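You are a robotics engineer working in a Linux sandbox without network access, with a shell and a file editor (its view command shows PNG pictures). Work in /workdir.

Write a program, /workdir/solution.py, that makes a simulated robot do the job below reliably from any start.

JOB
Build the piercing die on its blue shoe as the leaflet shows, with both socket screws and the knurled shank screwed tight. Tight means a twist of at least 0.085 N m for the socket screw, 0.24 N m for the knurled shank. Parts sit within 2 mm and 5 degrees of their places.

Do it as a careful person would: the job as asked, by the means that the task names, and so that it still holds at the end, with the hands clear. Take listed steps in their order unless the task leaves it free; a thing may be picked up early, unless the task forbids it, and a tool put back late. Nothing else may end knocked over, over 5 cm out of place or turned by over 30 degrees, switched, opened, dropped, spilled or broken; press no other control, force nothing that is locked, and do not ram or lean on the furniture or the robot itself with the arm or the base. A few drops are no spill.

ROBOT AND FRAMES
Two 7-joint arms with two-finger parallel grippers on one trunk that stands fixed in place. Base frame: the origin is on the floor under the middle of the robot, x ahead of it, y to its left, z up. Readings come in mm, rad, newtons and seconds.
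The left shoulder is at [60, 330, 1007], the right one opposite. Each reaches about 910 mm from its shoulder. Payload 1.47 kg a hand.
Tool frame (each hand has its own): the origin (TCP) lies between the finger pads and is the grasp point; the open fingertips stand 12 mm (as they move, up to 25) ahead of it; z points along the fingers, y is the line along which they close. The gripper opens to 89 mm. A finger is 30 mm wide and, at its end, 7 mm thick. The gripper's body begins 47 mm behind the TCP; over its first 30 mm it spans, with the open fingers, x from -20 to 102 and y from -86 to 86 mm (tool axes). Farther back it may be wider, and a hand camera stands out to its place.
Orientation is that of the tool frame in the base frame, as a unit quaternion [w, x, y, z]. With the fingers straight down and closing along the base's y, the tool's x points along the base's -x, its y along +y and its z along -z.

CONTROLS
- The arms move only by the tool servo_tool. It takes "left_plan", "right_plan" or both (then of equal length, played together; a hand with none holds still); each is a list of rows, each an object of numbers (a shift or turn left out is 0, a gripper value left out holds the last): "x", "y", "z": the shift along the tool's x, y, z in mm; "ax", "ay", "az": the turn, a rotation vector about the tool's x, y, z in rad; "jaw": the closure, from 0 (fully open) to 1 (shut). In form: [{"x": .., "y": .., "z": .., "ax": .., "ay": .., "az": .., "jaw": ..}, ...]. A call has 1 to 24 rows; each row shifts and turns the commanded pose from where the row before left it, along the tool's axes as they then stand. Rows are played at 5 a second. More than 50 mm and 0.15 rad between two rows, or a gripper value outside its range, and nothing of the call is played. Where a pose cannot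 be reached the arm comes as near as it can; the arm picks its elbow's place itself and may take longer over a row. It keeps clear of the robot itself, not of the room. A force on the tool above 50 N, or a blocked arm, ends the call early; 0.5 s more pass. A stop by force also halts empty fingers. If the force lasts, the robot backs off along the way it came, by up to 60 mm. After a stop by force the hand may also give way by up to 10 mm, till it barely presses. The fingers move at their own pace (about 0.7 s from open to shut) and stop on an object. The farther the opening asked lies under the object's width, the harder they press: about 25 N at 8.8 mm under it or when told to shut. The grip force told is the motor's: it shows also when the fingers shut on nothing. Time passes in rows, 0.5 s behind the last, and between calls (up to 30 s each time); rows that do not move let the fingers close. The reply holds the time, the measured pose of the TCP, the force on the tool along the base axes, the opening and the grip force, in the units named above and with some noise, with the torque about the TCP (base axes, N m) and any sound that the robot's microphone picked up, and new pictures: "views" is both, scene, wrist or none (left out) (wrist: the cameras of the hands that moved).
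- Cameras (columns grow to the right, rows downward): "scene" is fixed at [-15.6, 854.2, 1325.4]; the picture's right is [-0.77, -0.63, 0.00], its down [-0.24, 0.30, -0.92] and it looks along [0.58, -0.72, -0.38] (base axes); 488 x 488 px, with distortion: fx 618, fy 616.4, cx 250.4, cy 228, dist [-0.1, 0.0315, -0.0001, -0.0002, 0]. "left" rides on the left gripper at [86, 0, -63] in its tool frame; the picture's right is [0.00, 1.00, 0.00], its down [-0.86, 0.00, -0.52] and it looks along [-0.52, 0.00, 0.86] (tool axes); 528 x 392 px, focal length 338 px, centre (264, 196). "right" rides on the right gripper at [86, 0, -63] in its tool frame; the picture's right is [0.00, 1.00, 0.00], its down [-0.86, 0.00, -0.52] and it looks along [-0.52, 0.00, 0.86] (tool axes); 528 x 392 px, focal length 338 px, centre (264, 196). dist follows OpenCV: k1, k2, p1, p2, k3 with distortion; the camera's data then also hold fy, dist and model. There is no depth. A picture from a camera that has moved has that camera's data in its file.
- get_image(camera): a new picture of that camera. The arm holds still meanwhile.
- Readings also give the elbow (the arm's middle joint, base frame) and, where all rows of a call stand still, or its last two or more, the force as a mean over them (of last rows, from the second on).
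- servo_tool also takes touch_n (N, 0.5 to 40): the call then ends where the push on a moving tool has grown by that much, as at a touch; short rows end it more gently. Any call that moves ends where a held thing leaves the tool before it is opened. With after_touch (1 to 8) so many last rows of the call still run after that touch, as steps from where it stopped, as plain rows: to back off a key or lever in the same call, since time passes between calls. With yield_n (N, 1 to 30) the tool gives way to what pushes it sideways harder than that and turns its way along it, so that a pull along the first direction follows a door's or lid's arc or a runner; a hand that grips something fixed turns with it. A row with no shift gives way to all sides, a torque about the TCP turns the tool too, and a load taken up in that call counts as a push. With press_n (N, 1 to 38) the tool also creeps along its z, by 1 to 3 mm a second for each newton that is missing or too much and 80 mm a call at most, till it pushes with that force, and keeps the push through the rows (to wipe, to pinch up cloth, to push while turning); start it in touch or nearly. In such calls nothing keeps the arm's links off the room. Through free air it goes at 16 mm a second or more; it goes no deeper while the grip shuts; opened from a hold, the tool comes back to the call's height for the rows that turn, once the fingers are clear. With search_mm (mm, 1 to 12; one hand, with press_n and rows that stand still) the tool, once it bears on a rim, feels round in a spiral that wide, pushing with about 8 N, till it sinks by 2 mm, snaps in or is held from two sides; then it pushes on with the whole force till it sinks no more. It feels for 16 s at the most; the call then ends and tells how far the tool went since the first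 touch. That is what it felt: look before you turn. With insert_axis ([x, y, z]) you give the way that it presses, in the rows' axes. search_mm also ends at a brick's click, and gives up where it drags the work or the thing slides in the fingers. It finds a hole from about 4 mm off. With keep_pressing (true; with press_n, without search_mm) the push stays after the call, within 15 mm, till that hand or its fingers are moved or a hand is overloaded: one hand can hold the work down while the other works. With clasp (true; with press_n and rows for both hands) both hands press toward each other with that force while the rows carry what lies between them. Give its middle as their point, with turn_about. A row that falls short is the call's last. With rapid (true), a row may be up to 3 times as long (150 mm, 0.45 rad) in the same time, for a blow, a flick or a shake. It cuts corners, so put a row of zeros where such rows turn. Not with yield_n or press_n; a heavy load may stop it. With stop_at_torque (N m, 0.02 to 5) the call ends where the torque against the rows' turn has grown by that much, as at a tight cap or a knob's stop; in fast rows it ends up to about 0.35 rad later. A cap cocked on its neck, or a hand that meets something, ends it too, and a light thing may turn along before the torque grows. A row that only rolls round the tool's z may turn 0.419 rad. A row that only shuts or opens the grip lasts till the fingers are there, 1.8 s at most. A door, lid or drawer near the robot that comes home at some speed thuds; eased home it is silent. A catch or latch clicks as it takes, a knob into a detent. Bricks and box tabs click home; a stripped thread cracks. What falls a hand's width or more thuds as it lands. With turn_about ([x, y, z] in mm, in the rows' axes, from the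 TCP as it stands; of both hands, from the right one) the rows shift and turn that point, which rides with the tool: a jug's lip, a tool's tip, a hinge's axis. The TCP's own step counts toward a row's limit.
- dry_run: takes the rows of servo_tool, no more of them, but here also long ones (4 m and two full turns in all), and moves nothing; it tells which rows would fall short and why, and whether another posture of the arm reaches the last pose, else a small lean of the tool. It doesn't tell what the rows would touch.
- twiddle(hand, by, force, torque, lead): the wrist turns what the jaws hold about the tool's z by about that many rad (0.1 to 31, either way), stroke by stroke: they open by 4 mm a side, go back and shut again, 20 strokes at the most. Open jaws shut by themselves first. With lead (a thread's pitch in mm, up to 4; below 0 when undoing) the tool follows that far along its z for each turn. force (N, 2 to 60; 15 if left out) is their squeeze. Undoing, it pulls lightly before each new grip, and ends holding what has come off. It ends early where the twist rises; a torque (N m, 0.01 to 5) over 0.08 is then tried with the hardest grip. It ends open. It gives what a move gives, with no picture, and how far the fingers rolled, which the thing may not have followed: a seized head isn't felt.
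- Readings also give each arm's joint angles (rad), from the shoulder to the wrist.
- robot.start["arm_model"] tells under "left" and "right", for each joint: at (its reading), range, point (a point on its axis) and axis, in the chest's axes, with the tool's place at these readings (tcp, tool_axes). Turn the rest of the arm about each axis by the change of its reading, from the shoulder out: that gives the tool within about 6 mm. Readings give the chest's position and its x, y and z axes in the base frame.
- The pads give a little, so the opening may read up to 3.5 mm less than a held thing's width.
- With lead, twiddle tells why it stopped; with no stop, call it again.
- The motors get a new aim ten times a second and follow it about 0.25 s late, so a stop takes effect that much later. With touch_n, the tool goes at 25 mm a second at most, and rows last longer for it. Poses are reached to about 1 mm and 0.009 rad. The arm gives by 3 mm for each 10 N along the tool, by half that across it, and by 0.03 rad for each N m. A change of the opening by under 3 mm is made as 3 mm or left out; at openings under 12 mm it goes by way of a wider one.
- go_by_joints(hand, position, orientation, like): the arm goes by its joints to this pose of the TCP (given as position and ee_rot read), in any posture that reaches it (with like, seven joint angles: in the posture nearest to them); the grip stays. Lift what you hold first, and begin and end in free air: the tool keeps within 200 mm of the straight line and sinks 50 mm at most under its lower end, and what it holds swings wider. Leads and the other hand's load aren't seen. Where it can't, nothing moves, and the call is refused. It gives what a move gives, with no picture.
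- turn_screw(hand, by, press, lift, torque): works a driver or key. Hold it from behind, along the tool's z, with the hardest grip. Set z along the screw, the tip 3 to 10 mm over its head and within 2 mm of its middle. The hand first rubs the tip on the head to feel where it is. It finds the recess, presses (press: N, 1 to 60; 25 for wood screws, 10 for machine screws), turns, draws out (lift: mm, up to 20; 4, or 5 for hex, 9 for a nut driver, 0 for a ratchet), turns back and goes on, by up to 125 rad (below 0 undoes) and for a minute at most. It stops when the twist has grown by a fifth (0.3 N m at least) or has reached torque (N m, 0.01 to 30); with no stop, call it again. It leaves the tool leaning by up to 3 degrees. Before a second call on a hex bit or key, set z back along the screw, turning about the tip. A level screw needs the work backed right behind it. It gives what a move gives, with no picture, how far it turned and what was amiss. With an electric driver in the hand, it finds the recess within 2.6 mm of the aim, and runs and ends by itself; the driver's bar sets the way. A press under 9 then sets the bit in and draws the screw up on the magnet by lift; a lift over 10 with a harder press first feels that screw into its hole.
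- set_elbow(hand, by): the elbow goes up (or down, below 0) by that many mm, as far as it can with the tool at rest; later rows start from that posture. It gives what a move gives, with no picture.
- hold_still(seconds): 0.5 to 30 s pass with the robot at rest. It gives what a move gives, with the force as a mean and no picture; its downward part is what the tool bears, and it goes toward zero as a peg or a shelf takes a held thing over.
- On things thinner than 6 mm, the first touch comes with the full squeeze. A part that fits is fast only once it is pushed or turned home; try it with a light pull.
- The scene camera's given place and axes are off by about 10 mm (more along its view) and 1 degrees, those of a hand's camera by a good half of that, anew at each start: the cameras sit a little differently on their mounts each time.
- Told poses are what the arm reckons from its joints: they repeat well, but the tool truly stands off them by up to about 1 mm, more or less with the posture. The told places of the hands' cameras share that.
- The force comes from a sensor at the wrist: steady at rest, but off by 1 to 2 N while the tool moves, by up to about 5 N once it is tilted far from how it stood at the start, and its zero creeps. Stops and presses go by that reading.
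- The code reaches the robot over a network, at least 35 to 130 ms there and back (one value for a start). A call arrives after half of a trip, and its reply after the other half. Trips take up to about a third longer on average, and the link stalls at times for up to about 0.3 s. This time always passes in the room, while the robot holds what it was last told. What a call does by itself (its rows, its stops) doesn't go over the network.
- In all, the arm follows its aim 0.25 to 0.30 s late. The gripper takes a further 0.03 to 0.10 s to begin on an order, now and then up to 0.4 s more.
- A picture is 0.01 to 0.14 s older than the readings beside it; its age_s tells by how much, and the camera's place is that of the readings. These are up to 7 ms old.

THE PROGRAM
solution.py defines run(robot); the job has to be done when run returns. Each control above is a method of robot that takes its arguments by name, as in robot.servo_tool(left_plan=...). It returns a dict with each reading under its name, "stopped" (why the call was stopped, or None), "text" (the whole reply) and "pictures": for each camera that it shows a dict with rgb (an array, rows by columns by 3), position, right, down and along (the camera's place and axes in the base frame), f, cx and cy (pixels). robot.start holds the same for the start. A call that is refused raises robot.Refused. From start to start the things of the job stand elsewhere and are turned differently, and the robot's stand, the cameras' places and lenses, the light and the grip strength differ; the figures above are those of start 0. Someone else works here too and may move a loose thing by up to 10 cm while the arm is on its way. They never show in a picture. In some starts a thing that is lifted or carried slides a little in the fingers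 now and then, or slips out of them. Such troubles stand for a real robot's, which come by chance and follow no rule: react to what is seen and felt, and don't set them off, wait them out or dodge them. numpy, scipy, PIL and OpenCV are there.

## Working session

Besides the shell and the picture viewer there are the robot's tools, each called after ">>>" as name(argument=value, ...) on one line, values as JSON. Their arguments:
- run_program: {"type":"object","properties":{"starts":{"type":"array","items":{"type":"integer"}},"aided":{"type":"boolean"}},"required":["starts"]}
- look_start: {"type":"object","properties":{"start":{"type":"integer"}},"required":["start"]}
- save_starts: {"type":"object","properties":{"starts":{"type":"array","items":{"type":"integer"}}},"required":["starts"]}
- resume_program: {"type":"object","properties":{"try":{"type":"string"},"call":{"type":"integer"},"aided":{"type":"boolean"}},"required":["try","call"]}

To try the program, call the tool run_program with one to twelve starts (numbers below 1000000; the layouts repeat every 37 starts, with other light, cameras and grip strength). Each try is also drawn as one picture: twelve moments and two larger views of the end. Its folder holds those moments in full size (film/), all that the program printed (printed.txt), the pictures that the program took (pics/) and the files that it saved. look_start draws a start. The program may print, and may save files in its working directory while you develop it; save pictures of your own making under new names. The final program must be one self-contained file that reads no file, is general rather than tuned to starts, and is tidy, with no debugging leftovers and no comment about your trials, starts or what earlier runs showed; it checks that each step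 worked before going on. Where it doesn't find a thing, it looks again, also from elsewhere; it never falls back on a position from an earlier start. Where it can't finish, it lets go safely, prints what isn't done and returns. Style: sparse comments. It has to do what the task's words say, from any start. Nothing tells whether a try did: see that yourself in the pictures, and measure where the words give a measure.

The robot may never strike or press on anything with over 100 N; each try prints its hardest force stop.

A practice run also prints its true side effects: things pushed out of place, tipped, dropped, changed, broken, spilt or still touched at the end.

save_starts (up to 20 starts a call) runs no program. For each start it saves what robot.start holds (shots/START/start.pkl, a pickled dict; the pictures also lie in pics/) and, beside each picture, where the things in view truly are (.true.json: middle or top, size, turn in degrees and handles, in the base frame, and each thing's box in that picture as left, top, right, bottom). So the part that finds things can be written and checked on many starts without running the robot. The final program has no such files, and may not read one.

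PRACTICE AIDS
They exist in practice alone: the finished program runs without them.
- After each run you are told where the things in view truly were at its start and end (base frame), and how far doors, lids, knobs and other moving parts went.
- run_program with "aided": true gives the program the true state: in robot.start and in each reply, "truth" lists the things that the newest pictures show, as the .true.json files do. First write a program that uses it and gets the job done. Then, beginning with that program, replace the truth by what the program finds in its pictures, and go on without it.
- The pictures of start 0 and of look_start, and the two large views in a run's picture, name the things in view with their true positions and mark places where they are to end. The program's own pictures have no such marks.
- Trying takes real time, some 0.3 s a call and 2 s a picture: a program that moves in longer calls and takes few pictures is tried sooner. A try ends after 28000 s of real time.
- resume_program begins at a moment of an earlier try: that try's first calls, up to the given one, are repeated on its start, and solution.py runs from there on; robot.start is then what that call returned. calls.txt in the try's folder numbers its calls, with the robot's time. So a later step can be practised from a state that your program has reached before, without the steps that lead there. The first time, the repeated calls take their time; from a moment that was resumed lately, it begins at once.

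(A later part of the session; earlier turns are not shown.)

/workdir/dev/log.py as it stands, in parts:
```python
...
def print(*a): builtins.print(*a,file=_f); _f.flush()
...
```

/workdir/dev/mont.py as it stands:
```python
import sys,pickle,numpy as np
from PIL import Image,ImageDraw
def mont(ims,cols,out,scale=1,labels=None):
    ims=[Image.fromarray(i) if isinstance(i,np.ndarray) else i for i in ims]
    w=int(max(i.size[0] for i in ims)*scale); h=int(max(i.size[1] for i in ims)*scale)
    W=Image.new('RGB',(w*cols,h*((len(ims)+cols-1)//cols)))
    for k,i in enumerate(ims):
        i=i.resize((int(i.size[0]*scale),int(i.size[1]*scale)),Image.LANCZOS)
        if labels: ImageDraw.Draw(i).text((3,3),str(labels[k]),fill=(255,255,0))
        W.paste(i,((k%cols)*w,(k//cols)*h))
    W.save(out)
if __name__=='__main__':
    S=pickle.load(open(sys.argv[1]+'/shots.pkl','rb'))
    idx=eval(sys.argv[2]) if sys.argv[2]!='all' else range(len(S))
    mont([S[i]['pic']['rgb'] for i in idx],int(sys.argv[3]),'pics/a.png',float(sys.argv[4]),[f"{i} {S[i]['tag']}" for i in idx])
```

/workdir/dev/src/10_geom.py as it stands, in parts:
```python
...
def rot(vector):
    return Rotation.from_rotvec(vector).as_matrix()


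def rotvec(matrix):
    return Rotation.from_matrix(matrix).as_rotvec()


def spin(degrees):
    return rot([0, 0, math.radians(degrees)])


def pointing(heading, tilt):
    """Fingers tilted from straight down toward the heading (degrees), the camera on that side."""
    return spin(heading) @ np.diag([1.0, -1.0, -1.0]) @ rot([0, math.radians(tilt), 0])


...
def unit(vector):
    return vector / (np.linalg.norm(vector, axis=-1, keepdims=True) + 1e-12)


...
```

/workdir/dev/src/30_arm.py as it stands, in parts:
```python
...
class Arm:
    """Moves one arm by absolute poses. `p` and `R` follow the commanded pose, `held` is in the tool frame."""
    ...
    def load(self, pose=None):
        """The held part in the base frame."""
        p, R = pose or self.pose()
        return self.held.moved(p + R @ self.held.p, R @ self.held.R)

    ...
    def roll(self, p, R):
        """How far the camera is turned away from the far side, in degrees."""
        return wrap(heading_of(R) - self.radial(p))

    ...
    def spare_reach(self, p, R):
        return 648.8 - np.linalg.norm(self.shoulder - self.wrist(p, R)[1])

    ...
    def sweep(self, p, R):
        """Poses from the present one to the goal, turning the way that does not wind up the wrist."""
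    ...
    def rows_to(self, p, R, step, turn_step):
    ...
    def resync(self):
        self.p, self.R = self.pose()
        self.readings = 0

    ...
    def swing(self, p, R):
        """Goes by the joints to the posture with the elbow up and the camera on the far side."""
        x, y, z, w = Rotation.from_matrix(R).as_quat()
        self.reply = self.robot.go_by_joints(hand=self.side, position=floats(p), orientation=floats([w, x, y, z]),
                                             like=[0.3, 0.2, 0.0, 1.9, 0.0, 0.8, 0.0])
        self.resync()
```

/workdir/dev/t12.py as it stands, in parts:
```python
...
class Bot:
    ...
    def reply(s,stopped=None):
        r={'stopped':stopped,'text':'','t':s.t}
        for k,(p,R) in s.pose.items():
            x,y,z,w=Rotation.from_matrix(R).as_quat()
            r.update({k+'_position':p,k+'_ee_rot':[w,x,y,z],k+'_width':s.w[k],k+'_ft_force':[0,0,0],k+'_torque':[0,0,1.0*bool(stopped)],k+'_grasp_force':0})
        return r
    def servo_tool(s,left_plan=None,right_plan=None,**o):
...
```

```bash
cd /workdir/dev; python3 - <<'E'
import pickle,numpy as np
s=pickle.load(open('/workdir/shots/0/start.pkl','rb'))
m=s['arm_model']
for k,v in m['left'].items(): 
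    if isinstance(v,list) and isinstance(v[0],dict):
        for j in v: print(j)
    else: print(k,v)
print(m['right'])
r=pickle.load(open('/workdir/runs/010_start4/rec.pkl','rb'))
print([t for t in r[-1]['truth'] if 'screw' in t['name'] or 'shank' in t['name']])
E
cd ../runs; sed -n 91,96p 010_start0/calls.txt | cut -c1-400; ls 010_start0/pics | tail -3; grep -h "out of reach" 010_*/log.txt | cut -c1-12,60-260 | grep -v "row 1 "
```

```text
at [0.69412, -0.19391, -0.22881, 2.13558, -0.04695, 1.1952, -2.6543]
range [[-3.05433, 3.05433], [-2.02458, 2.05949], [-3.05433, 3.05433], [-0.05236, 3.15905], [-3.05433, 3.05433], [-1.65806, 3.10669], [-3.05433, 3.05433]]
point [[60.0, 330.0, 0.0], [60.0, 330.0, 0.0], [16.6, 366.1, 287.5], [62.8, 343.2, 297.4], [371.2, 184.1, 243.8], [371.2, 184.1, 243.8], [438.4, 148.5, 146.8]]
axis [[0.0, 0.0, -1.0], [0.6397, 0.7686, 0.0], [0.1481, -0.1233, -0.9813], [0.452, 0.891, -0.0437], [-0.8223, 0.4351, 0.3667], [0.4677, 0.8839, 0.0], [-0.0001, 0.0001, 1.0]]
slides [False, False, False, False, False, False, False]
tcp [438.4, 148.5, -3.0]
tool_axes [[-1.0, -0.0005, -0.0001], [-0.0005, 1.0, -0.0001], [0.0001, -0.0001, -1.0]]
{'at': [0.96028, -0.18884, -0.44838, 2.02214, -0.08465, 1.29067, -2.59967], 'range': [[-3.05433, 3.05433], [-2.02458, 2.05949], [-3.05433, 3.05433], [-0.05236, 3.15905], [-3.05433, 3.05433], [-1.65806, 3.10669], [-3.05433, 3.05433]], 'point': [[60.0, -330.0, 0.0], [60.0, -330.0, 0.0], [28.5, -375.0, 287.8], [73.8, -350.0, 296.7], [377.4, -174.7, 276.3], [377.4, -174.7, 276.3], [442.5, -135.5, 179.3]], 'axis': [[0.0, 0.0, 1.0], [-0.8194, 0.5733, 0.0], [-0.1076, -0.1537, 0.9822], [-0.4942, 0.8655, 0.0814], [0.8232, 0.496, -0.2762], [-0.5161, 0.8565, 0.0001], [0.0002, 0.0002, -1.0]], 'slides': [False, False, False, False,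 False, False, False], 'tcp': [442.5, -135.5, 29.5], 'tool_axes': [[-1.0, -0.0003, -0.0002], [-0.0003, 1.0, 0.0002], [0.0002, 0.0002, -1.0]]}
[{'name': 'socket screw', 'centre': [722.0, -4.0, 776.0], 'size': [10.0, 10.0, 38.0], 'yaw': -91.0, 'tilt': 0, 'foot_top_z': [757.0, 795.0]}, {'name': 'socket screw', 'centre': [698.0, -96.0, 780.0], 'size': [10.0, 10.0, 38.0], 'yaw': -105.0, 'tilt': 0, 'foot_top_z': [761.0, 799.0]}]
91 255.8 s servo_tool
92 257.0 s servo_tool
93 260.3 s servo_tool
94 262.0 s servo_tool
95 262.9 s servo_tool
96 263.8 s servo_tool
120_left.png
121_left.json
121_left.png
  93   260  d as far as the arm can: row 9 (row 9: joint 1 at its end (1 is at the shoulder); short by 6.0 mm and 0.035 rad) 
  35   110  ed as far as the arm can: row 19 (row 19: the arm is stretched; short by 6.0 mm and 0.087 rad) 
  38   114  ed as far as the arm can: row 7 (row 7: the arm is stretched; short by 25.0 mm and 0.087 rad) 
  52   138  d as far as the arm can: row 8 (row 8: joint 7 at its end (1 is at the shoulder); short by 5.0 mm and 0.052 rad) 
  53   140  d as far as the arm can: row 2 (row 2: joint 7 at its end (1 is at the shoulder); short by 9.0 mm and 0.087 rad) 
  54   141  d as far as the arm can: row 2 (row 2: joint 7 at its end (1 is at the shoulder); short by 10.0 mm and 0.087 rad) 
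  96   230  d as far as the arm can: row 5 (row 5: the arm is stretched; short by 11.0 mm and 0.017 rad) 
 165   430  ed as far as the arm can: row 12 (row 12: the arm is stretched; short by 32.0 mm and 0.035 rad) 
  52   154  ed as far as the arm can: row 16 (row 16: the arm is stretched; short by 2.0 mm and 0.087 rad) 
  78   203  d as far as the arm can: row 2 (row 2: joint 5, 7 at its end (1 is at the shoulder); short by 36.0 mm and 0.07 rad) 
  86   222  d as far as the arm can: row 5 (row 5: joint 1 at its end (1 is at the shoulder); short by 21.0 mm and 0.0 rad) 
  94   242  d as far as the arm can: row 5 (row 5: joint 1 at its end (1 is at the shoulder); short by 23.0 mm and 0.0 rad) 
 123   304  d as far as the arm can: row 10 (row 10: joint 1 at its end (1 is at the shoulder); short by 20.0 mm and 0.017 rad) 
 124   305  d as far as the arm can: row 2 (row 2: joint 1 at its end (1 is at the shoulder); short by 35.0 mm and 0.035 rad) 
 125   306  d as far as the arm can: row 2 (row 2: joint 1 at its end (1 is at the shoulder); short by 36.0 mm and 0.035 rad) 
 126   307  d as far as the arm can: row 2 (row 2: joint 1 at its end (1 is at the shoulder); short by 36.0 mm and 0.035 rad) 
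 191   500  ed as far as the arm can: row 11 (row 11: the arm is stretched; short by 29.0 mm and 0.035 rad) 
  83   251  d as far as the arm can: row 18 (row 18: joint 3, 5 at its end (1 is at the shoulder); short by 14.0 mm and 0.14 rad) 
  87   256  d as far as the arm can: row 7 (row 7: joint 3, 5, 7 at its end (1 is at the shoulder); short by 11.0 mm and 0.017 rad) 
  36   118  ed as far as the arm can: row 10 (row 10: the arm is stretched; short by 8.0 mm and 0.105 rad) 
  41   120  d as far as the arm can: row 5 (row 5: the arm is stretched; short by 18.0 mm and 0.0 rad) 
  42   122  d as far as the arm can: row 2 (row 2: the arm is stretched; short by 18.0 mm and 0.052 rad) 
  43   123  d as far as the arm can: row 2 (row 2: the arm is stretched; short by 20.0 mm and 0.052 rad) 
  44   125  d as far as the arm can: row 2 (row 2: the arm is stretched; short by 20.0 mm and 0.052 rad) 
  45   126  d as far as the arm can: row 2 (row 2: the arm is stretched; short by 19.0 mm and 0.052 rad) 
  46   127  d as far as the arm can: row 2 (row 2: the arm is stretched; short by 28.0 mm and 0.087 rad) 
  47   128  d as far as the arm can: row 2 (row 2: the arm is stretched; short by 27.0 mm and 0.087 rad) 
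  62   160  d as far as the arm can: row 5 (row 5: the arm is stretched; short by 10.0 mm and 0.0 rad) 
  84   202  d as far as the arm can: row 5 (row 5: the arm is stretched; short by 17.0 mm and 0.0 rad) 
  92   220  d as far as the arm can: row 5 (row 5: the arm is stretched; short by 14.0 mm and 0.0 rad) 
 100   240  d as far as the arm can: row 5 (row 5: the arm is stretched; short by 15.0 mm and 0.0 rad) 
 108   260  d as far as the arm can: row 5 (row 5: the arm is stretched; short by 17.0 mm and 0.0 rad) 
 121   291  d as far as the arm can: row 8 (row 8: joint 7 at its end (1 is at the shoulder); short by 9.0 mm and 0.087 rad) 
 122   292  d as far as the arm can: row 2 (row 2: joint 7 at its end (1 is at the shoulder); short by 8.0 mm and 0.087 rad) 
 123   293  d as far as the arm can: row 2 (row 2: joint 7 at its end (1 is at the shoulder); short by 8.0 mm and 0.087 rad) 
 241   508  ed as far as the arm can: row 4 (row 4: the arm is stretched; short by 14.0 mm and 0.052 rad) 
 242   509  ed as far as the arm can: row 2 (row 2: the arm is stretched; short by 13.0 mm and 0.052 rad) 
 243   510  ed as far as the arm can: row 2 (row 2: the arm is stretched; short by 13.0 mm and 0.052 rad) 
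 244   512  ed as far as the arm can: row 3 (row 3: the arm is stretched; short by 11.0 mm and 0.017 rad) 
 245   514  ed as far as the arm can: row 2 (row 2: the arm is stretched; short by 23.0 mm and 0.035 rad) 
 246   514  ed as far as the arm can: row 2 (row 2: the arm is stretched; short by 32.0 mm and 0.035 rad) 
 247   516  ed as far as the arm can: row 2 (row 2: the arm is stretched; short by 28.0 mm and 0.035 rad) 
  34   106  d as far as the arm can: row 8 (row 8: the arm is stretched; short by 6.0 mm and 0.0 rad) 
  37   109  d as far as the arm can: row 3 (row 3: the arm is stretched; short by 7.0 mm and 0.105 rad) 
```

```bash
cd /workdir; ls -la pics | head -40; tail -32 runs/010_start5/log.txt | cut -c1-200 | grep -v servo_tool | head -5; grep -E "strokes|stroke " runs/010_start5/log.txt | cut -c1-120 | head -24
```

```text
total 14188
drwxr-xr-x 2 agent agent    4096 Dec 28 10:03 .
drwxr-xr-x 7 agent agent    4096 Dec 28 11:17 ..
-rw-r--r-- 1 agent agent  867950 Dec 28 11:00 a.png
-rw-r--r-- 1 agent agent 2041700 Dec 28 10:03 b.png
-rw-r--r-- 1 agent agent 3788658 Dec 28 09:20 m0.png
-rw-r--r-- 1 agent agent 3896378 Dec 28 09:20 m1.png
-rw-r--r-- 1 agent agent 3917110 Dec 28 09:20 m2.png
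 226   549 stroke False 0.02 [-0.4 -0.4  2.2] 16 T[[722,-4,776,-98,0],[698,-96,780,-91,0]] 
 229   553 grip 9.6 [ 1.4 -2.1  0.8] 0.03 
 230   556 stroke False 0.02 [0.2 0.9 1.8] 15 T[[722,-4,776,-98,0],[698,-96,780,-91,0]] 
 233   560 grip 9.6 [-0.1 -0.3  3.2] 0.04 
 234   562 stroke False 0.03 [-1.5  0.6  1.9] 15 T[[722,-4,776,-98,0],[698,-96,780,-91,0]] 
 156   401 strokes left 60.0 14 
 162   419 stroke True 0.02 [ 0.9 -2.9  2.1] -60 T[[722,-4,780,148,0],[698,-96,780,-91,0]] 
 166   428 stroke True 0.01 [-2.  -0.9  0.4] -60 T[[722,-4,779,26,0],[698,-96,780,-91,0]] 
 170   437 stroke True -0.01 [-0.5  0.3  0.4] -60 T[[722,-4,779,-99,0],[698,-96,780,-91,0]] 
 174   445 stroke True -0.0 [-1.2  2.7  0.7] -60 T[[722,-4,779,139,0],[698,-96,780,-91,0]] 
 178   454 stroke True 0.02 [-0.8  2.8  0.5] -60 T[[722,-4,778,16,0],[698,-96,780,-91,0]] 
 182   463 stroke True -0.0 [-0.7  2.2  0.5] -60 T[[722,-4,778,-109,0],[698,-96,780,-91,0]] 
 186   472 stroke True -0.0 [0.  2.9 2. ] -60 T[[722,-4,778,124,0],[698,-96,780,-91,0]] 
 190   481 stroke True -0.0 [-1.8  2.9  1. ] -60 T[[722,-4,777,3,0],[698,-96,780,-91,0]] 
 194   490 stroke True -0.03 [-0.1  3.6  1.7] -60 T[[722,-4,777,-116,0],[698,-96,780,-91,0]] 
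 198   499 stroke True 0.0 [0.2 2.8 0.7] -60 T[[722,-4,777,123,0],[698,-96,780,-91,0]] 
 202   508 stroke True -0.02 [-0.1  2.9  0.7] -60 T[[722,-4,776,4,0],[698,-96,780,-91,0]] 
 206   516 stroke False -0.02 [-0.1  0.   1. ] -29 T[[722,-4,776,-84,0],[698,-96,780,-91,0]] 
 210   523 stroke False -0.05 [-0.8  0.6  2.6] 27 T[[722,-4,776,-90,0],[698,-96,780,-91,0]] 
 214   529 stroke False -0.05 [-0.5  0.3  1.9] 22 T[[722,-4,776,-95,0],[698,-96,780,-91,0]] 
 218   536 stroke False -0.03 [ 0.  -0.9  1.7] 20 T[[722,-4,776,-96,0],[698,-96,780,-91,0]] 
 222   542 stroke False -0.01 [-1.1 -0.8  1.5] 17 T[[722,-4,776,-97,0],[698,-96,780,-91,0]] 
 226   549 stroke False 0.02 [-0.4 -0.4  2.2] 16 T[[722,-4,776,-98,0],[698,-96,780,-91,0]] 
 230   556 stroke False 0.02 [0.2 0.9 1.8] 15 T[[722,-4,776,-98,0],[698,-96,780,-91,0]] 
 234   562 stroke False 0.03 [-1.5  0.6  1.9] 15 T[[722,-4,776,-98,0],[698,-96,780,-91,0]] 
 238   569 stroke False 0.04 [-1.2  0.6  1.1] 14 T[[722,-4,776,-98,0],[698,-96,780,-91,0]] 
 242   576 stroke False 0.02 [0.  0.  1.8] 15 T[[722,-4,776,-99,0],[698,-96,780,-91,0]] 
 246   583 stroke False 0.03 [-1.3 -0.3  1.9] 14 T[[722,-4,776,-99,0],[698,-96,780,-91,0]] 
 250   589 stroke False 0.03 [-1.1 -0.5  1.2] 13 T[[722,-4,776,-100,0],[698,-96,780,-91,0]] 
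```

```bash
cd /workdir/runs; cut -c1-220 010_start8/log.txt | sed -n 4,40p; cat 010_start8/pics/$(ls 010_start8/pics | grep json | tail -1); ls 010_start8/film | head -5; python3 - <<'E'
import json,glob,numpy as np
for f in sorted(glob.glob('/workdir/runs/010_start8/pics/*left.json'))[-7:]:
    d=json.load(open(f)); print(f[-14:],d.get('position'),d.get('along'))
E
```

```text
  18    55 layout 8 /workdir/runs/010_start8 
  18    55 plan dowel left 25 -11 11.0 11.0 
  19    79 seen dowel [ 0.26 -1.06  0.  ] 0.0 score 0.76 #0
  22    84 shut 8.0 27.5 [-0.2  0.1 -0.4] [ 0.52 -0.02  0.48] 
  24    86 DROP dowel [636.64 186.22 811.87] 
  25    88 TROUBLE the dowel slipped out of the fingers 
  28    94   guess dowel [636.57 185.73 783.83] [0. 0. 1.] 0.56 0.7 False True 
  28    94   guess dowel [643.19 191.4  781.43] [ 0.23  0.23 -0.95] 0.42 0.49 False True 
  28    94   guess dowel [643.72 183.81 773.55] [-0.06  0.03  1.  ] 0.35 0.47 False True 
  28    94   guess dowel [647.28 201.92 781.28] [-0.06  0.26  0.96] 0.3 0.43 False True 
  28    94   guess dowel [629.32 187.16 795.2 ] [0.02 0.02 1.  ] 0.27 0.36 False True 
  28    94   guess dowel [639.16 201.22 777.08] [-0.45  0.23  0.86] 0.24 0.27 False True 
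  28    94 spot dowel #1
  28    94 spot dowel #2
  28    94 spot dowel #3
  28    94 found dowel [636.57 185.73 783.83] [0. 0. 1.] -1.5 T[[636,188,785,-57,0],[662,156,768,-71,0]] 
  28    94 plan dowel left 25 -17 11.0 11.0 
  29    97 seen dowel [0.13 0.79 0.  ] 0.0 score 0.64 #4
  32   102 shut 8.0 27.7 [-0.3 -0.1  0.3] [-0.54  0.07  0.42] 
  34   106   * servo_tool left hand out of reach, approached as far as the arm can: row 8 (row 8: the arm is stretched; short by 6.0 mm and 0.0 rad) 
  34   106 TROUBLE the left arm was stopped on its way 
  35   107   * servo_tool left hand out of reach, approached as far as the arm can: row 1 (row 1: the arm is stretched; short by 23.0 mm and 0.0 rad) 
  35   107 TROUBLE the left arm was stopped on its way 
  36   108   * servo_tool left hand out of reach, approached as far as the arm can: row 1 (row 1: the arm is stretched; short by 23.0 mm and 0.0 rad) 
  36   108 TROUBLE the left arm was stopped on its way 
  36   108 SKIP dowel the left arm was stopped on its way 
  37   109   * servo_tool left hand out of reach, approached as far as the arm can: row 3 (row 3: the arm is stretched; short by 7.0 mm and 0.105 rad) 
  38   112 end real 345.73 cpu 31.84 
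{"position": [725.0, 41.3, 967.4], "right": [-0.2679, -0.9634, -0.0016], "down": [-0.9583, 0.2663, 0.1036], "along": [-0.0994, 0.0292, -0.9946], "f": 338.0, "cx": 264.0, "cy": 196.0, "age_s": 0.029}00_0s.png
01_7s.png
02_20s.png
03_30s.png
04_36s.png
/036_left.json [641.9, 257.8, 999.5] [0.0265, -0.0106, -0.9996]
/038_left.json [532.1, 213.3, 995.1] [0.2291, -0.0531, -0.972]
/039_left.json [608.0, 121.6, 999.5] [0.0331, -0.0092, -0.9994]
/040_left.json [684.5, 172.2, 949.8] [-0.1025, 0.0308, -0.9943]
/047_left.json [725.1, 44.0, 969.5] [-0.1024, 0.0298, -0.9943]
/048_left.json [725.2, 42.4, 968.5] [-0.1, 0.0293, -0.9945]
/049_left.json [725.0, 41.3, 967.4] [-0.0994, 0.0292, -0.9946]
```

```bash
cd /workdir/dev; cat > /tmp/exp1.py <<'E'

import pickle
def run(robot):
    rnd=np.random.default_rng(int(abs(robot.start['left_position'][0])*10))
    arms=[Arm(robot,'left'),Arm(robot,'right')]; out=[]
    def J(r): return [r[s+'_joint angles'] for s in('left','right')]
    for a in arms:
        t=a.reply['t']; a.swing([520,400*a.sign,1020],pointing(0,20)); print('swing',a.reply['t'],J(a.reply))
    last=arms[1].reply
    for k in range(22):
        plans=[]
        for a in arms:
            while True:
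                b=rnd.uniform(8,25)*a.sign; d=rnd.uniform(430,760); z=rnd.uniform(800,980)
                p=a.shoulder*[1,1,0]+spin(b)@[d,0,z]; R=pointing(b+rnd.normal(0,45),rnd.uniform(5,50))
                if a.spare_reach(p,R)>15 and abs(a.roll(p,R))<110 and p[1]*a.sign>420: break
            rows=[]
            for q in a.sweep(p,R)[1:]: rows+=a.rows_to(*q,46,0.14)
            plans.append(rows)
        n=max(map(len,plans)); plans=[p+[{}]*(n-len(p)) for p in plans]
        step=24 if k%2 else 4
        for i in range(0,n,step):
            r=robot.servo_tool(left_plan=plans[0][i:i+step],right_plan=plans[1][i:i+step])
            out.append(dict(j0=J(last),j1=J(r),rows=[p[i:i+step] for p in plans],dt=r['t']-last['t'],text=[l for l in r['text'].split('\n') if 'reach' in l or 'stopp' in l],elbow=[r['left_elbow'],r['right_elbow']],pos=[r['left_position'],r['right_position']],rot=[r['left_ee_rot'],r['right_ee_rot']]))
            last=r
        for a in arms: a.reply=r; a.resync()
    for a in arms:
        t=last['t']; a.swing([520,400*a.sign,1020],pointing(0,20)); print('swing',a.reply['t']-t,J(last),J(a.reply)); last=a.reply
    pickle.dump(out,open('out.pkl','wb'))
E
cat src/10_geom.py src/20_vision.py src/30_arm.py /tmp/exp1.py > ../solution.py
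```

```text
(no output)
```

>>> run_program(starts=[0,1,2,3], aided=true)

```text
start 0: the program ran to its end; ended at 101 s after 46 calls; force stops 0; side effects: none; picture: runs/011_start0/film.png
truly, at the start (base frame, mm): die block middle [599.0, 185.0, 747.0], turned -87.0 degrees; stripper bridge middle [587.0, -290.0, 746.0], turned -79.0 degrees; punch plate middle [878.0, 71.0, 758.0], turned -90.0 degrees; backing plate middle [829.0, -161.0, 757.0], turned -83.0 degrees; guide pillar middle [751.0, 244.0, 796.0], turned -82.0 degrees; die spring middle [524.0, -46.0, 765.0], turned -101.0 degrees; steel dowel middle [691.0, 241.0, 768.0], turned -82.0 degrees; die bush middle [693.0, 96.0, 747.0], turned -115.0 degrees; piercing punch middle [689.0, -233.0, 765.0], turned -91.0 degrees; guide pillar middle [762.0, 164.0, 796.0], turned -82.0 degrees; die spring middle [631.0, -176.0, 765.0], turned -86.0 degrees; steel dowel middle [697.0, 196.0, 768.0], turned -82.0 degrees; die bush middle [598.0, -32.0, 747.0], turned -113.0 degrees; piercing punch middle [688.0, -278.0, 765.0], turned -91.0 degrees; socket screw middle [688.0, -323.0, 765.0], turned -91.0 degrees; socket screw middle [748.0, -323.0, 765.0], turned -91.0 degrees
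truly, at the end (base frame, mm): die block middle [599.0, 185.0, 747.0], turned -87.0 degrees; stripper bridge middle [587.0, -290.0, 746.0], turned -79.0 degrees; punch plate middle [878.0, 71.0, 758.0], turned -90.0 degrees; backing plate middle [829.0, -161.0, 757.0], turned -83.0 degrees; guide pillar middle [751.0, 244.0, 796.0], turned -82.0 degrees; die spring middle [524.0, -46.0, 765.0], turned -101.0 degrees; steel dowel middle [691.0, 241.0, 768.0], turned -82.0 degrees; die bush middle [693.0, 96.0, 747.0], turned -115.0 degrees; piercing punch middle [689.0, -233.0, 765.0], turned -91.0 degrees; guide pillar middle [762.0, 164.0, 796.0], turned -82.0 degrees; die spring middle [631.0, -176.0, 765.0], turned -86.0 degrees; steel dowel middle [697.0, 196.0, 768.0], turned -82.0 degrees; die bush middle [598.0, -32.0, 747.0], turned -113.0 degrees; piercing punch middle [688.0, -278.0, 765.0], turned -91.0 degrees; socket screw middle [688.0, -323.0, 765.0], turned -91.0 degrees; socket screw middle [748.0, -323.0, 765.0], turned -91.0 degrees
swing 3.6 [[-0.082, -0.288, -0.084, 2.302, 0.042, 0.78, -0.187], [0.96, -0.188, -0.449, 2.023, -0.084, 1.29, -2.599]]
swing 7.1 [[-0.082, -0.288, -0.084, 2.302, 0.042, 0.78, -0.188], [-0.106, -0.286, -0.061, 2.299, 0.052, 0.784, -0.195]]
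swing 2.0 [[0.265, 0.375, -0.511, 2.122, 1.084, 0.393, -1.3], [0.368, 0.864, -0.899, 1.204, 0.298, 1.328, 1.524]] [[-0.11, -0.288, -0.058, 2.302, 0.059, 0.782, -0.199], [0.374, 0.86, -0.899, 1.211, 0.297, 1.321, 1.522]]
swing 2.799999999999997 [[-0.11, -0.288, -0.058, 2.302, 0.059, 0.782, -0.199], [0.374, 0.86, -0.899, 1.211, 0.297, 1.321, 1.522]] [[-0.11, -0.288, -0.059, 2.3, 0.059, 0.785, -0.201], [-0.11, -0.291, -0.058, 2.304, 0.056, 0.78, -0.204]]

start 1: the program ran to its end; ended at 106 s after 58 calls; force stops 0; side effects: none; picture: runs/011_start1/film.png
truly, at the start (base frame, mm): die block middle [560.0, 190.0, 747.0], turned -107.0 degrees; stripper bridge middle [567.0, -252.0, 746.0], turned -69.0 degrees; punch plate middle [842.0, 78.0, 758.0], turned -95.0 degrees; backing plate middle [879.0, -156.0, 757.0], turned -94.0 degrees; guide pillar middle [738.0, 193.0, 796.0], turned -102.0 degrees; die spring middle [551.0, -53.0, 765.0], turned -90.0 degrees; steel dowel middle [680.0, 211.0, 768.0], turned -102.0 degrees; die bush middle [612.0, 5.0, 747.0], turned -105.0 degrees; piercing punch middle [682.0, -242.0, 765.0], turned -75.0 degrees; guide pillar middle [721.0, 115.0, 796.0], turned -102.0 degrees; die spring middle [599.0, -132.0, 765.0], turned -107.0 degrees; steel dowel middle [671.0, 167.0, 768.0], turned -102.0 degrees; die bush middle [628.0, -39.0, 747.0], turned -82.0 degrees; piercing punch middle [693.0, -285.0, 765.0], turned -75.0 degrees; socket screw middle [705.0, -329.0, 765.0], turned -75.0 degrees; socket screw middle [763.0, -314.0, 765.0], turned -75.0 degrees
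truly, at the end (base frame, mm): die block middle [560.0, 190.0, 747.0], turned -107.0 degrees; stripper bridge middle [567.0, -252.0, 746.0], turned -69.0 degrees; punch plate middle [842.0, 78.0, 758.0], turned -95.0 degrees; backing plate middle [879.0, -156.0, 757.0], turned -94.0 degrees; guide pillar middle [738.0, 193.0, 796.0], turned -102.0 degrees; die spring middle [551.0, -53.0, 765.0], turned -90.0 degrees; steel dowel middle [680.0, 211.0, 768.0], turned -102.0 degrees; die bush middle [612.0, 5.0, 747.0], turned -105.0 degrees; piercing punch middle [682.0, -242.0, 765.0], turned -75.0 degrees; guide pillar middle [721.0, 115.0, 796.0], turned -102.0 degrees; die spring middle [599.0, -132.0, 765.0], turned -107.0 degrees; steel dowel middle [671.0, 167.0, 768.0], turned -102.0 degrees; die bush middle [628.0, -39.0, 747.0], turned -82.0 degrees; piercing punch middle [693.0, -285.0, 765.0], turned -75.0 degrees; socket screw middle [705.0, -329.0, 765.0], turned -75.0 degrees; socket screw middle [763.0, -314.0, 765.0], turned -75.0 degrees
swing 3.5 [[-0.11, -0.284, -0.059, 2.297, 0.063, 0.789, -0.206], [1.456, -0.302, -0.867, 1.995, -0.236, 1.351, -2.478]]
swing 6.9 [[-0.11, -0.284, -0.059, 2.297, 0.063, 0.789, -0.206], [-0.112, -0.283, -0.056, 2.293, 0.058, 0.791, -0.199]]
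swing 2.0 [[0.988, 0.297, -1.155, 2.396, 0.539, 0.304, -0.176], [0.218, 0.267, -0.532, 2.358, -0.093, -0.279, 0.246]] [[-0.105, -0.286, -0.063, 2.299, 0.054, 0.785, -0.199], [0.216, 0.267, -0.531, 2.356, -0.094, -0.279, 0.248]]
swing 2.200000000000003 [[-0.105, -0.286, -0.063, 2.299, 0.054, 0.785, -0.199], [0.216, 0.267, -0.531, 2.356, -0.094, -0.279, 0.248]] [[-0.103, -0.286, -0.063, 2.297, 0.054, 0.785, -0.199], [-0.113, -0.286, -0.054, 2.299, 0.059, 0.785, -0.204]]

start 2: the program ran to its end; ended at 95 s after 47 calls; force stops 0; side effects: none; picture: runs/011_start2/film.png
truly, at the start (base frame, mm): die block middle [588.0, 187.0, 747.0], turned -80.0 degrees; stripper bridge middle [598.0, -313.0, 746.0], turned -93.0 degrees; punch plate middle [874.0, 59.0, 758.0], turned -91.0 degrees; backing plate middle [836.0, -220.0, 757.0], turned -79.0 degrees; guide pillar middle [750.0, 236.0, 796.0], turned -92.0 degrees; die spring middle [615.0, 43.0, 765.0], turned -57.0 degrees; steel dowel middle [690.0, 243.0, 768.0], turned -92.0 degrees; die bush middle [620.0, -31.0, 747.0], turned -60.0 degrees; piercing punch middle [666.0, -261.0, 765.0], turned -92.0 degrees; guide pillar middle [748.0, 156.0, 796.0], turned -92.0 degrees; die spring middle [549.0, -149.0, 765.0], turned -61.0 degrees; steel dowel middle [689.0, 198.0, 768.0], turned -92.0 degrees; die bush middle [657.0, -192.0, 747.0], turned -101.0 degrees; piercing punch middle [665.0, -306.0, 765.0], turned -92.0 degrees; socket screw middle [663.0, -351.0, 765.0], turned -92.0 degrees; socket screw middle [723.0, -353.0, 765.0], turned -92.0 degrees
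truly, at the end (base frame, mm): die block middle [588.0, 187.0, 747.0], turned -80.0 degrees; stripper bridge middle [598.0, -313.0, 746.0], turned -93.0 degrees; punch plate middle [874.0, 59.0, 758.0], turned -91.0 degrees; backing plate middle [836.0, -220.0, 757.0], turned -79.0 degrees; guide pillar middle [750.0, 236.0, 796.0], turned -92.0 degrees; die spring middle [615.0, 43.0, 765.0], turned -57.0 degrees; steel dowel middle [690.0, 243.0, 768.0], turned -92.0 degrees; die bush middle [620.0, -31.0, 747.0], turned -60.0 degrees; piercing punch middle [666.0, -261.0, 765.0], turned -92.0 degrees; guide pillar middle [748.0, 156.0, 796.0], turned -92.0 degrees; die spring middle [549.0, -149.0, 765.0], turned -61.0 degrees; steel dowel middle [689.0, 198.0, 768.0], turned -92.0 degrees; die bush middle [657.0, -192.0, 747.0], turned -101.0 degrees; piercing punch middle [665.0, -306.0, 765.0], turned -92.0 degrees; socket screw middle [663.0, -351.0, 765.0], turned -92.0 degrees; knurled shank middle [687.0, 153.0, 780.0], turned -92.0 degrees
swing 3.7 [[-0.093, -0.29, -0.073, 2.302, 0.054, 0.78, -0.201], [-1.237, 0.456, 1.566, 1.861, -0.473, 1.309, -2.686]]
swing 7.2 [[-0.093, -0.29, -0.073, 2.302, 0.054, 0.782, -0.201], [-0.126, -0.29, -0.044, 2.302, 0.065, 0.782, -0.204]]
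swing 4.1000000000000085 [[0.937, 1.082, -1.96, 2.342, -1.51, -1.134, 1.953], [1.559, -0.686, -1.869, 1.923, -0.553, 0.843, -0.581]] [[-0.108, -0.29, -0.058, 2.304, 0.056, 0.78, -0.201], [1.557, -0.686, -1.869, 1.923, -0.553, 0.843, -0.581]]
swing 3.5 [[-0.108, -0.29, -0.058, 2.304, 0.056, 0.78, -0.201], [1.557, -0.686, -1.869, 1.923, -0.553, 0.843, -0.581]] [[-0.108, -0.288, -0.059, 2.302, 0.056, 0.78, -0.201], [-0.108, -0.286, -0.059, 2.295, 0.052, 0.791, -0.199]]

start 3: the program ran to its end; ended at 97 s after 46 calls; force stops 0; side effects: none; picture: runs/011_start3/film.png
truly, at the start (base frame, mm): die block middle [553.0, 158.0, 747.0], turned -75.0 degrees; stripper bridge middle [565.0, -271.0, 746.0], turned -100.0 degrees; punch plate middle [821.0, 77.0, 758.0], turned -93.0 degrees; backing plate middle [858.0, -197.0, 757.0], turned -92.0 degrees; guide pillar middle [718.0, 251.0, 796.0], turned -78.0 degrees; die spring middle [626.0, 38.0, 765.0], turned -80.0 degrees; steel dowel middle [658.0, 244.0, 768.0], turned -78.0 degrees; die bush middle [625.0, -25.0, 747.0], turned -60.0 degrees; piercing punch middle [670.0, -264.0, 765.0], turned -96.0 degrees; guide pillar middle [734.0, 172.0, 796.0], turned -78.0 degrees; die spring middle [530.0, -64.0, 765.0], turned -83.0 degrees; steel dowel middle [667.0, 199.0, 768.0], turned -78.0 degrees; die bush middle [579.0, -130.0, 747.0], turned -80.0 degrees; piercing punch middle [665.0, -309.0, 765.0], turned -96.0 degrees; socket screw middle [660.0, -354.0, 765.0], turned -96.0 degrees; socket screw middle [719.0, -360.0, 765.0], turned -96.0 degrees
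truly, at the end (base frame, mm): die block middle [553.0, 158.0, 747.0], turned -75.0 degrees; stripper bridge middle [565.0, -271.0, 746.0], turned -100.0 degrees; punch plate middle [821.0, 77.0, 758.0], turned -93.0 degrees; backing plate middle [858.0, -197.0, 757.0], turned -92.0 degrees; guide pillar middle [718.0, 251.0, 796.0], turned -78.0 degrees; die spring middle [626.0, 38.0, 765.0], turned -80.0 degrees; steel dowel middle [658.0, 244.0, 768.0], turned -78.0 degrees; die bush middle [625.0, -25.0, 747.0], turned -60.0 degrees; piercing punch middle [670.0, -264.0, 765.0], turned -96.0 degrees; guide pillar middle [734.0, 172.0, 796.0], turned -78.0 degrees; die spring middle [530.0, -64.0, 765.0], turned -83.0 degrees; steel dowel middle [667.0, 199.0, 768.0], turned -78.0 degrees; die bush middle [579.0, -130.0, 747.0], turned -80.0 degrees; piercing punch middle [665.0, -309.0, 765.0], turned -96.0 degrees; socket screw middle [660.0, -354.0, 765.0], turned -96.0 degrees; knurled shank middle [677.0, 155.0, 780.0], turned -78.0 degrees
swing 3.5 [[-0.086, -0.286, -0.08, 2.299, 0.047, 0.787, -0.192], [1.358, -0.625, -0.778, 2.129, -0.426, 1.494, -2.426]]
swing 6.9 [[-0.086, -0.286, -0.08, 2.297, 0.045, 0.787, -0.194], [-0.113, -0.288, -0.056, 2.3, 0.059, 0.784, -0.202]]
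swing 3.5 [[0.651, 0.841, -1.557, 1.834, -1.951, -1.351, 1.656], [-0.539, 0.058, 0.161, 2.278, 0.087, 0.593, -0.323]] [[-0.117, -0.288, -0.049, 2.302, 0.059, 0.782, -0.197], [-0.539, 0.056, 0.161, 2.278, 0.087, 0.593, -0.323]]
swing 2.1000000000000085 [[-0.117, -0.288, -0.049, 2.302, 0.059, 0.782, -0.197], [-0.539, 0.056, 0.161, 2.278, 0.087, 0.593, -0.323]] [[-0.117, -0.288, -0.051, 2.3, 0.058, 0.784, -0.197], [-0.119, -0.286, -0.047, 2.3, 0.052, 0.784, -0.194]]
```

```bash
cd /workdir/dev; cat > kin.py <<'E'
from core import *
M=pickle.load(open('/workdir/shots/0/start.pkl','rb'))['arm_model']
def fk(side,q):
    m=M[side]; R=np.eye(3); t=np.array([0,0,1007.]); P=[];A=[]
    for a,p,ax,v in zip(m['at'],m['point'],m['axis'],q):
        p=np.array(p); ax=unit(np.array(ax)); P.append(R@p+t); A.append(R@ax)
        r=rot(ax*(v-a)); t=t+R@(p-r@p); R=R@r
    tcp=R@m['tcp']+t; P=np.array(P);A=np.array(A)
    return tcp,R@rot(rotvec(np.array(m['tool_axes']).T)),np.vstack([np.cross(A,tcp-P).T/1000,A.T]),P
def data():
    D=[]
    for s in range(4):
        for o in pickle.load(open(f'/workdir/runs/011_start{s}/out.pkl','rb')):
            for k,side in enumerate(('left','right')):
                D.append((s,side,np.array(o['j0'][k]),np.array(o['j1'][k]),o['rows'][k],o['text'],o['dt'],o['elbow'][k]))
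    return D
def sim(side,q,rows,W=np.ones(7),null=None,sub=4):
    p,R=fk(side,q)[:2]; q=q.copy()
    for row in rows:
        d=np.array([row.get(c,0) for c in 'xyz']); t=np.array([row.get(c,0) for c in('ax','ay','az')])
        p0,R0=p,R; p=p+R@d; R=R@rot(t)
        for i in range(1,sub+1):
            pp,RR=p0+(p-p0)*i/sub,R0@rot(t*i/sub)
            for it in range(2):
                a,B,J,P=fk(side,q); e=np.r_[(pp-a)/1000,rotvec(RR@B.T)]
                Jp=(J*W).T@np.linalg.inv((J*W)@J.T+1e-6*np.eye(6)); q=q+Jp@e
                if null and it==0: q=q+(np.eye(7)-Jp@J)@null(q,P)/sub
    return q
if __name__=='__main__':
    D=data(); E=[]
    for s,side,a,b,rows,text,dt,el in D:
        if not any(rows): continue
        q=sim(side,a,rows); E.append(abs(q-b).max())
        if s==3 and side=='left': print(a,'\n   ->',b,'err',(b-q),len(rows),round(dt,1),[t[:70] for t in text if side in t])
    print(np.percentile(E,[25,50,75,90,100]))
E
python3 kin.py | cut -c1-200 | head -90
```

```text
[-0.09 -0.29 -0.08  2.3   0.04  0.79 -0.19] 
   -> [-0.09 -0.15 -0.35  2.53  0.26  0.47 -0.76] err [ 0.  0. -0.  0.  0. -0. -0.] 4 1.7 []
[-0.09 -0.15 -0.35  2.53  0.26  0.47 -0.76] 
   -> [ 0.05  0.02 -0.38  2.46  0.2  -0.1  -0.15] err [ 0.02  0.    0.03 -0.01  0.28  0.01 -0.24] 7 2.2 []
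[ 0.05  0.02 -0.38  2.46  0.2  -0.1  -0.15] 
   -> [ 0.74  0.36 -1.11  2.17 -0.44  0.06  0.91] err [-0.01 -0.01  0.01  0.   -0.01  0.   -0.  ] 4 1.9 []
[ 0.74  0.36 -1.1   2.17 -0.44  0.06  0.91] 
   -> [ 0.12  0.38 -0.47  1.95  0.14  0.64  0.28] err [-0.01 -0.    0.02 -0.   -0.01  0.    0.01] 14 3.5 []
[ 0.12  0.38 -0.47  1.95  0.14  0.64  0.28] 
   -> [ 0.26 -0.1  -0.65  2.55 -0.54  0.38  0.84] err [ 0.01 -0.   -0.01  0.   -0.   -0.01 -0.  ] 4 1.5 []
[ 0.26 -0.1  -0.65  2.55 -0.53  0.38  0.83] 
   -> [-0.31  0.45 -0.05  1.9   0.68  0.38 -1.  ] err [ 0.    0.   -0.   -0.   -0.    0.01  0.  ] 8 2.2 []
[-0.31  0.45 -0.05  1.9   0.68  0.38 -1.  ] 
   -> [-0.42  0.34  0.08  2.09  0.98  0.14 -1.18] err [-0.01 -0.    0.01  0.    0.   -0.01 -0.  ] 4 1.7 []
[-0.42  0.34  0.08  2.09  0.98  0.14 -1.18] 
   -> [ 0.14  0.7  -0.72  1.44  0.35  0.97  0.5 ] err [-0.01 -0.01  0.01  0.01 -0.01 -0.01  0.01] 11 2.9 []
[ 0.14  0.7  -0.72  1.44  0.35  0.97  0.5 ] 
   -> [ 1.05  0.12 -1.32  2.23 -0.3   0.68  1.15] err [ 0.05  0.02 -0.06  0.    0.04 -0.01 -0.03] 4 1.7 []
[ 1.05  0.12 -1.32  2.23 -0.3   0.68  1.15] 
   -> [ 1.04 -0.24 -1.2   2.32 -0.81  0.87  1.59] err [-0.03  0.01  0.02  0.    0.02 -0.01 -0.01] 2 1.1 []
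[ 1.04 -0.24 -1.2   2.32 -0.81  0.87  1.59] 
   -> [ 1.44 -0.83 -1.67  2.03 -0.89  0.96 -0.07] err [ 0.    0.01 -0.01  0.    0.01 -0.01 -0.01] 12 3.1 []
[ 1.44 -0.83 -1.67  2.03 -0.89  0.96 -0.07] 
   -> [ 1.52 -0.75 -1.74  2.18 -0.95  0.84  0.24] err [ 0.    0.   -0.   -0.01  0.01  0.01 -0.  ] 4 1.6 []
[ 1.52 -0.75 -1.74  2.18 -0.95  0.84  0.24] 
   -> [ 1.74 -1.22 -1.79  1.7  -1.05  0.57 -0.28] err [-0.   -0.    0.    0.   -0.01  0.    0.01] 8 3.0 []
[ 1.74 -1.22 -1.79  1.7  -1.05  0.57 -0.28] 
   -> [ 1.85 -0.9  -2.05  1.8  -1.26  0.41  0.49] err [ 0.   -0.   -0.   -0.    0.   -0.01 -0.  ] 4 1.7 []
[ 1.85 -0.9  -2.05  1.8  -1.26  0.41  0.49] 
   -> [ 2.01 -0.74 -2.19  1.8  -1.32  0.59  1.05] err [-0.   -0.    0.01  0.   -0.01  0.01  0.  ] 4 1.5 []
[ 2.01 -0.74 -2.19  1.8  -1.32  0.59  1.05] 
   -> [ 2.15 -0.74 -2.24  1.72 -1.23  0.85  1.41] err [-0.01 -0.01  0.01 -0.   -0.01  0.01 -0.  ] 4 2.2 []
[ 2.15 -0.74 -2.24  1.72 -1.23  0.85  1.41] 
   -> [ 2.27 -0.79 -2.32  1.59 -1.08  1.06  1.7 ] err [ 0.01  0.01 -0.02  0.    0.01 -0.01  0.  ] 4 2.3 []
[ 2.27 -0.79 -2.32  1.59 -1.08  1.06  1.7 ] 
   -> [ 1.37 -0.74 -1.62  2.07 -0.91  0.73  0.2 ] err [ 0.    0.   -0.   -0.    0.01  0.   -0.  ] 18 4.3 []
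[ 1.37 -0.74 -1.62  2.07 -0.91  0.73  0.2 ] 
   -> [ 1.35 -0.96 -1.68  2.21 -1.06  0.5  -0.08] err [ 0.    0.01 -0.    0.    0.   -0.01  0.  ] 4 1.4 []
[ 1.35 -0.96 -1.68  2.21 -1.06  0.5  -0.08] 
   -> [ 1.37 -1.32 -1.74  2.2  -1.04  0.5  -0.56] err [ 0.   -0.   -0.   -0.    0.01 -0.   -0.01] 4 1.6 []
[ 1.37 -1.32 -1.74  2.2  -1.04  0.5  -0.56] 
   -> [ 0.78 -0.57 -0.88  2.46 -0.88  0.85  1.  ] err [-0.    0.   -0.   -0.    0.    0.   -0.01] 13 3.3 []
[ 0.78 -0.57 -0.88  2.46 -0.88  0.85  1.  ] 
   -> [ 0.82  0.31 -1.03  2.04 -0.38  0.43  1.01] err [-0.02 -0.01  0.02 -0.   -0.02  0.    0.01] 4 2.3 []
[ 0.82  0.31 -1.03  2.04 -0.38  0.43  1.01] 
   -> [ 0.53  0.83 -0.89  1.44 -0.17  0.59  1.15] err [-0.01 -0.    0.   -0.    0.    0.    0.  ] 4 1.5 []
[ 0.54  0.83 -0.89  1.44 -0.17  0.59  1.16] 
   -> [ 0.89  0.9  -1.16  2.32 -0.22  0.08  1.53] err [ 0.    0.01 -0.    0.    0.01 -0.   -0.01] 16 4.0 []
[ 0.89  0.9  -1.16  2.32 -0.22  0.08  1.53] 
   -> [ 0.73  0.88 -1.07  2.24 -0.39 -0.29  1.3 ] err [-0.    0.    0.    0.    0.02  0.   -0.02] 4 2.3 []
[ 0.73  0.88 -1.07  2.24 -0.39 -0.29  1.3 ] 
   -> [ 0.33  0.83 -0.78  1.94 -0.76 -0.5   1.11] err [-0.02 -0.02  0.02  0.    0.01  0.01 -0.03] 4 1.6 []
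[ 0.33  0.83 -0.78  1.94 -0.76 -0.5   1.11] 
   -> [-0.05  0.96 -0.47  1.4  -1.41 -0.58  1.41] err [ 0.03  0.01 -0.05  0.01  0.06 -0.03 -0.02] 4 1.5 []
[-0.05  0.96 -0.47  1.41 -1.41 -0.58  1.4 ] 
   -> [-0.08  0.87 -0.73  1.44 -1.96 -0.9   1.76] err [ 0.    0.    0.   -0.01 -0.02 -0.    0.02] 6 2.6 []
[-0.08  0.87 -0.73  1.44 -1.96 -0.9   1.76] 
   -> [ 0.28  0.73 -1.02  1.7  -2.09 -0.77  2.32] err [ 0.    0.   -0.01 -0.    0.01 -0.    0.  ] 4 2.3 []
[ 0.28  0.73 -1.02  1.7  -2.09 -0.77  2.32] 
   -> [ 0.58  0.83 -1.37  1.74 -2.21 -0.9   2.95] err [ 0.   -0.   -0.01  0.01  0.01 -0.   -0.01] 4 1.5 []
[ 0.58  0.83 -1.37  1.74 -2.21 -0.9   2.95] 
   -> [ 0.53  1.6  -2.04  1.8  -1.61 -1.65  3.06] err [-0.13  0.65 -0.51  0.08  0.64 -0.57 -0.29] 3 1.4 []
[ 0.53  1.6  -2.04  1.8  -1.61 -1.65  3.06] 
   -> [ 0.65  0.84 -1.56  1.83 -1.95 -1.35  1.66] err [ 0.1  -0.59  0.37 -0.04 -0.46  0.54  0.11] 12 3.1 []
[ 0.01  0.01  0.03  0.09 43.31]
```

```bash
cd /workdir/dev; python3 - <<'E'
from kin import *
E=[]
for s in range(4):
    for o in pickle.load(open(f'/workdir/runs/011_start{s}/out.pkl','rb')):
        for k,side in enumerate(('left','right')):
            E.append(fk(side,o['j1'][k])[0]-o['pos'][k])
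E=np.array(E); print(E.mean(0),E.std(0),abs(E).max(0))
print([(d[5]) for d in data() if d[5]][:6])
E
ls /workdir/runs/003_start0 /workdir/runs/004_start0 /workdir/runs/005_start0; ls /workdir/runs/00[345]_start0/pics | head -40
```

```text
[ 0.04 -0.05  0.02] [0.3  0.51 0.41] [0.87 1.4  1.12]
[['right hand out of reach, approached as far as the arm can: row 3 (row 3: the arm is stretched; short by 38.0 mm and 0.017 rad)'], ['right hand out of reach, approached as far as the arm can: row 3 (row 3: the arm is stretched; short by 38.0 mm and 0.017 rad)'], ['left hand out of reach, approached as far as the arm can: row 3 (row 3: joint 6, 7 at its end (1 is at the shoulder); short by 37.0 mm and 0.087 rad)'], ['left hand out of reach, approached as far as the arm can: row 3 (row 3: joint 6, 7 at its end (1 is at the shoulder); short by 37.0 mm and 0.087 rad)'], ['left hand out of reach, approached as far as the arm can: row 1 (row 1: joint 6, 7 at its end (1 is at the shoulder); short by 34.0 mm and 0.07 rad)'], ['left hand out of reach, approached as far as the arm can: row 1 (row 1: joint 6, 7 at its end (1 is at the shoulder); short by 34.0 mm and 0.07 rad)']]
/workdir/runs/003_start0:
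calls.txt
film
film.png
pics
printed.txt
shots.pkl
solution.py

/workdir/runs/004_start0:
calls.txt
film
film.png
pics
printed.txt
shots.pkl
solution.py

/workdir/runs/005_start0:
calls.txt
film
film.png
pics
printed.txt
shots.pkl
solution.py
/workdir/runs/003_start0/pics:
000_left.json
000_left.png
000_right.json
000_right.png
000_scene.json
000_scene.png
003_right.json
003_right.png
006_right.json
006_right.png
008_right.json
008_right.png
010_right.json
010_right.png
012_right.json
012_right.png
015_right.json
015_right.png
017_right.json
017_right.png
019_right.json
019_right.png
021_right.json
021_right.png
025_left.json
025_left.png
027_left.json
027_left.png
030_left.json
030_left.png
032_left.json
032_left.png

/workdir/runs/004_start0/pics:
000_left.json
000_left.png
000_right.json
000_right.png
000_scene.json
```

```bash
cd /workdir/dev; cat ../runs/005_start0/solution.py | tail -30; ls ../runs/004_start0/pics ../runs/005_start0/pics | grep png | tr '\n' ' '; python3 - <<'E'
import cv2,glob
from mont import mont
fs=sorted(glob.glob('/workdir/runs/005_start0/pics/*.png'))[3:]+sorted(glob.glob('/workdir/runs/004_start0/pics/*.png'))[3:]
ims=[]
for f in fs[:20]:
    im=cv2.resize(cv2.imread(f),(264,196)); cv2.putText(im,f[14:17]+f[-14:-4],(3,12),0,0.4,(0,0,255)); ims.append(im[...,::-1])
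mont(ims,5,'/workdir/pics/a.png')
E
```

```text
    a.go('left',[700,0,900],ori(-25,30));a.shot('left')
    a.go('left',[670,-30,860],ori(-60,30));a.shot('left')
    a.go('left',[670,-30,860],ori(10,30));a.shot('left')
    a.go('left',[690,-30,830],ori(-25,45));a.shot('left')
    a.go('left',[690,-30,830],ori(-25,15));a.shot('left')
    a.go('left',[700,-30,810],ori(-25,30));a.shot('left')
    a.shot('scene')
    for i in range(3):
        a.play('left',[{}]*2); a.shot('left')
    for i in range(8):
        a.play('left',[{'y':0.3}])
    for i in range(8):
        a.play('left',[{'y':-1.},{},{}])
    for i in range(4):
        a.play('left',[{'y':5.},{'y':-5.},{},{}])
    for i in range(4):
        a.play('left',[{'z':-0.1}])
    for j in (0.25,0.5,0.75,0.9,1):
        a.play('left',[{'jaw':j}]); a.shot('left',str(j))
    a.go('left',[700,0,830],ori(-25,30))
    a.go('left',[700,0,770],ori(-25,30),step=5,touch_n=3); a.shot('left','touch'); a.shot('scene')
    a.go('left',[700,0,830],ori(-25,30))
    a.go('left',[720,110,830],ori(0,30))
    a.go('left',[745,103,830],ori(0,30))
    a.go('left',[745,103,778],ori(0,30),step=5,touch_n=3); a.shot('left','side')
    a.go('left',[745,70,778],ori(0,30),step=3,touch_n=35); a.shot('left','pushed')
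    a.go('left',[745,100,778],ori(0,30))
    a.go('left',[720,90,900],ori(0,30))
    a.go('left',[700,0,900],ori(-25,30));a.shot('left')
    a.save()
000_left.png 000_right.png 000_scene.png 003_left.png 006_left.png 008_left.png 014_right.png 017_right.png 019_right.png 021_right.png 029_left.png 031_left.png 033_left.png 036_left.png 039_left.png 040_scene.png 042_left.png 044_left.png 046_left.png 060_left.png 063_left.png 065_left.png 067_left.png 069_left.png 071_scene.png 000_left.png 000_right.png 000_scene.png 006_left.png 008_left.png 011_left.png 013_left.png 016_left.png 018_left.png 020_left.png 023_left.png 024_scene.png 026_left.png 028_left.png 030_left.png 061_left.png 064_left.png 066_left.png 068_left.png 070_left.png 074_left.png 075_scene.png 081_left.png 083_left.png 088_left.png 
```

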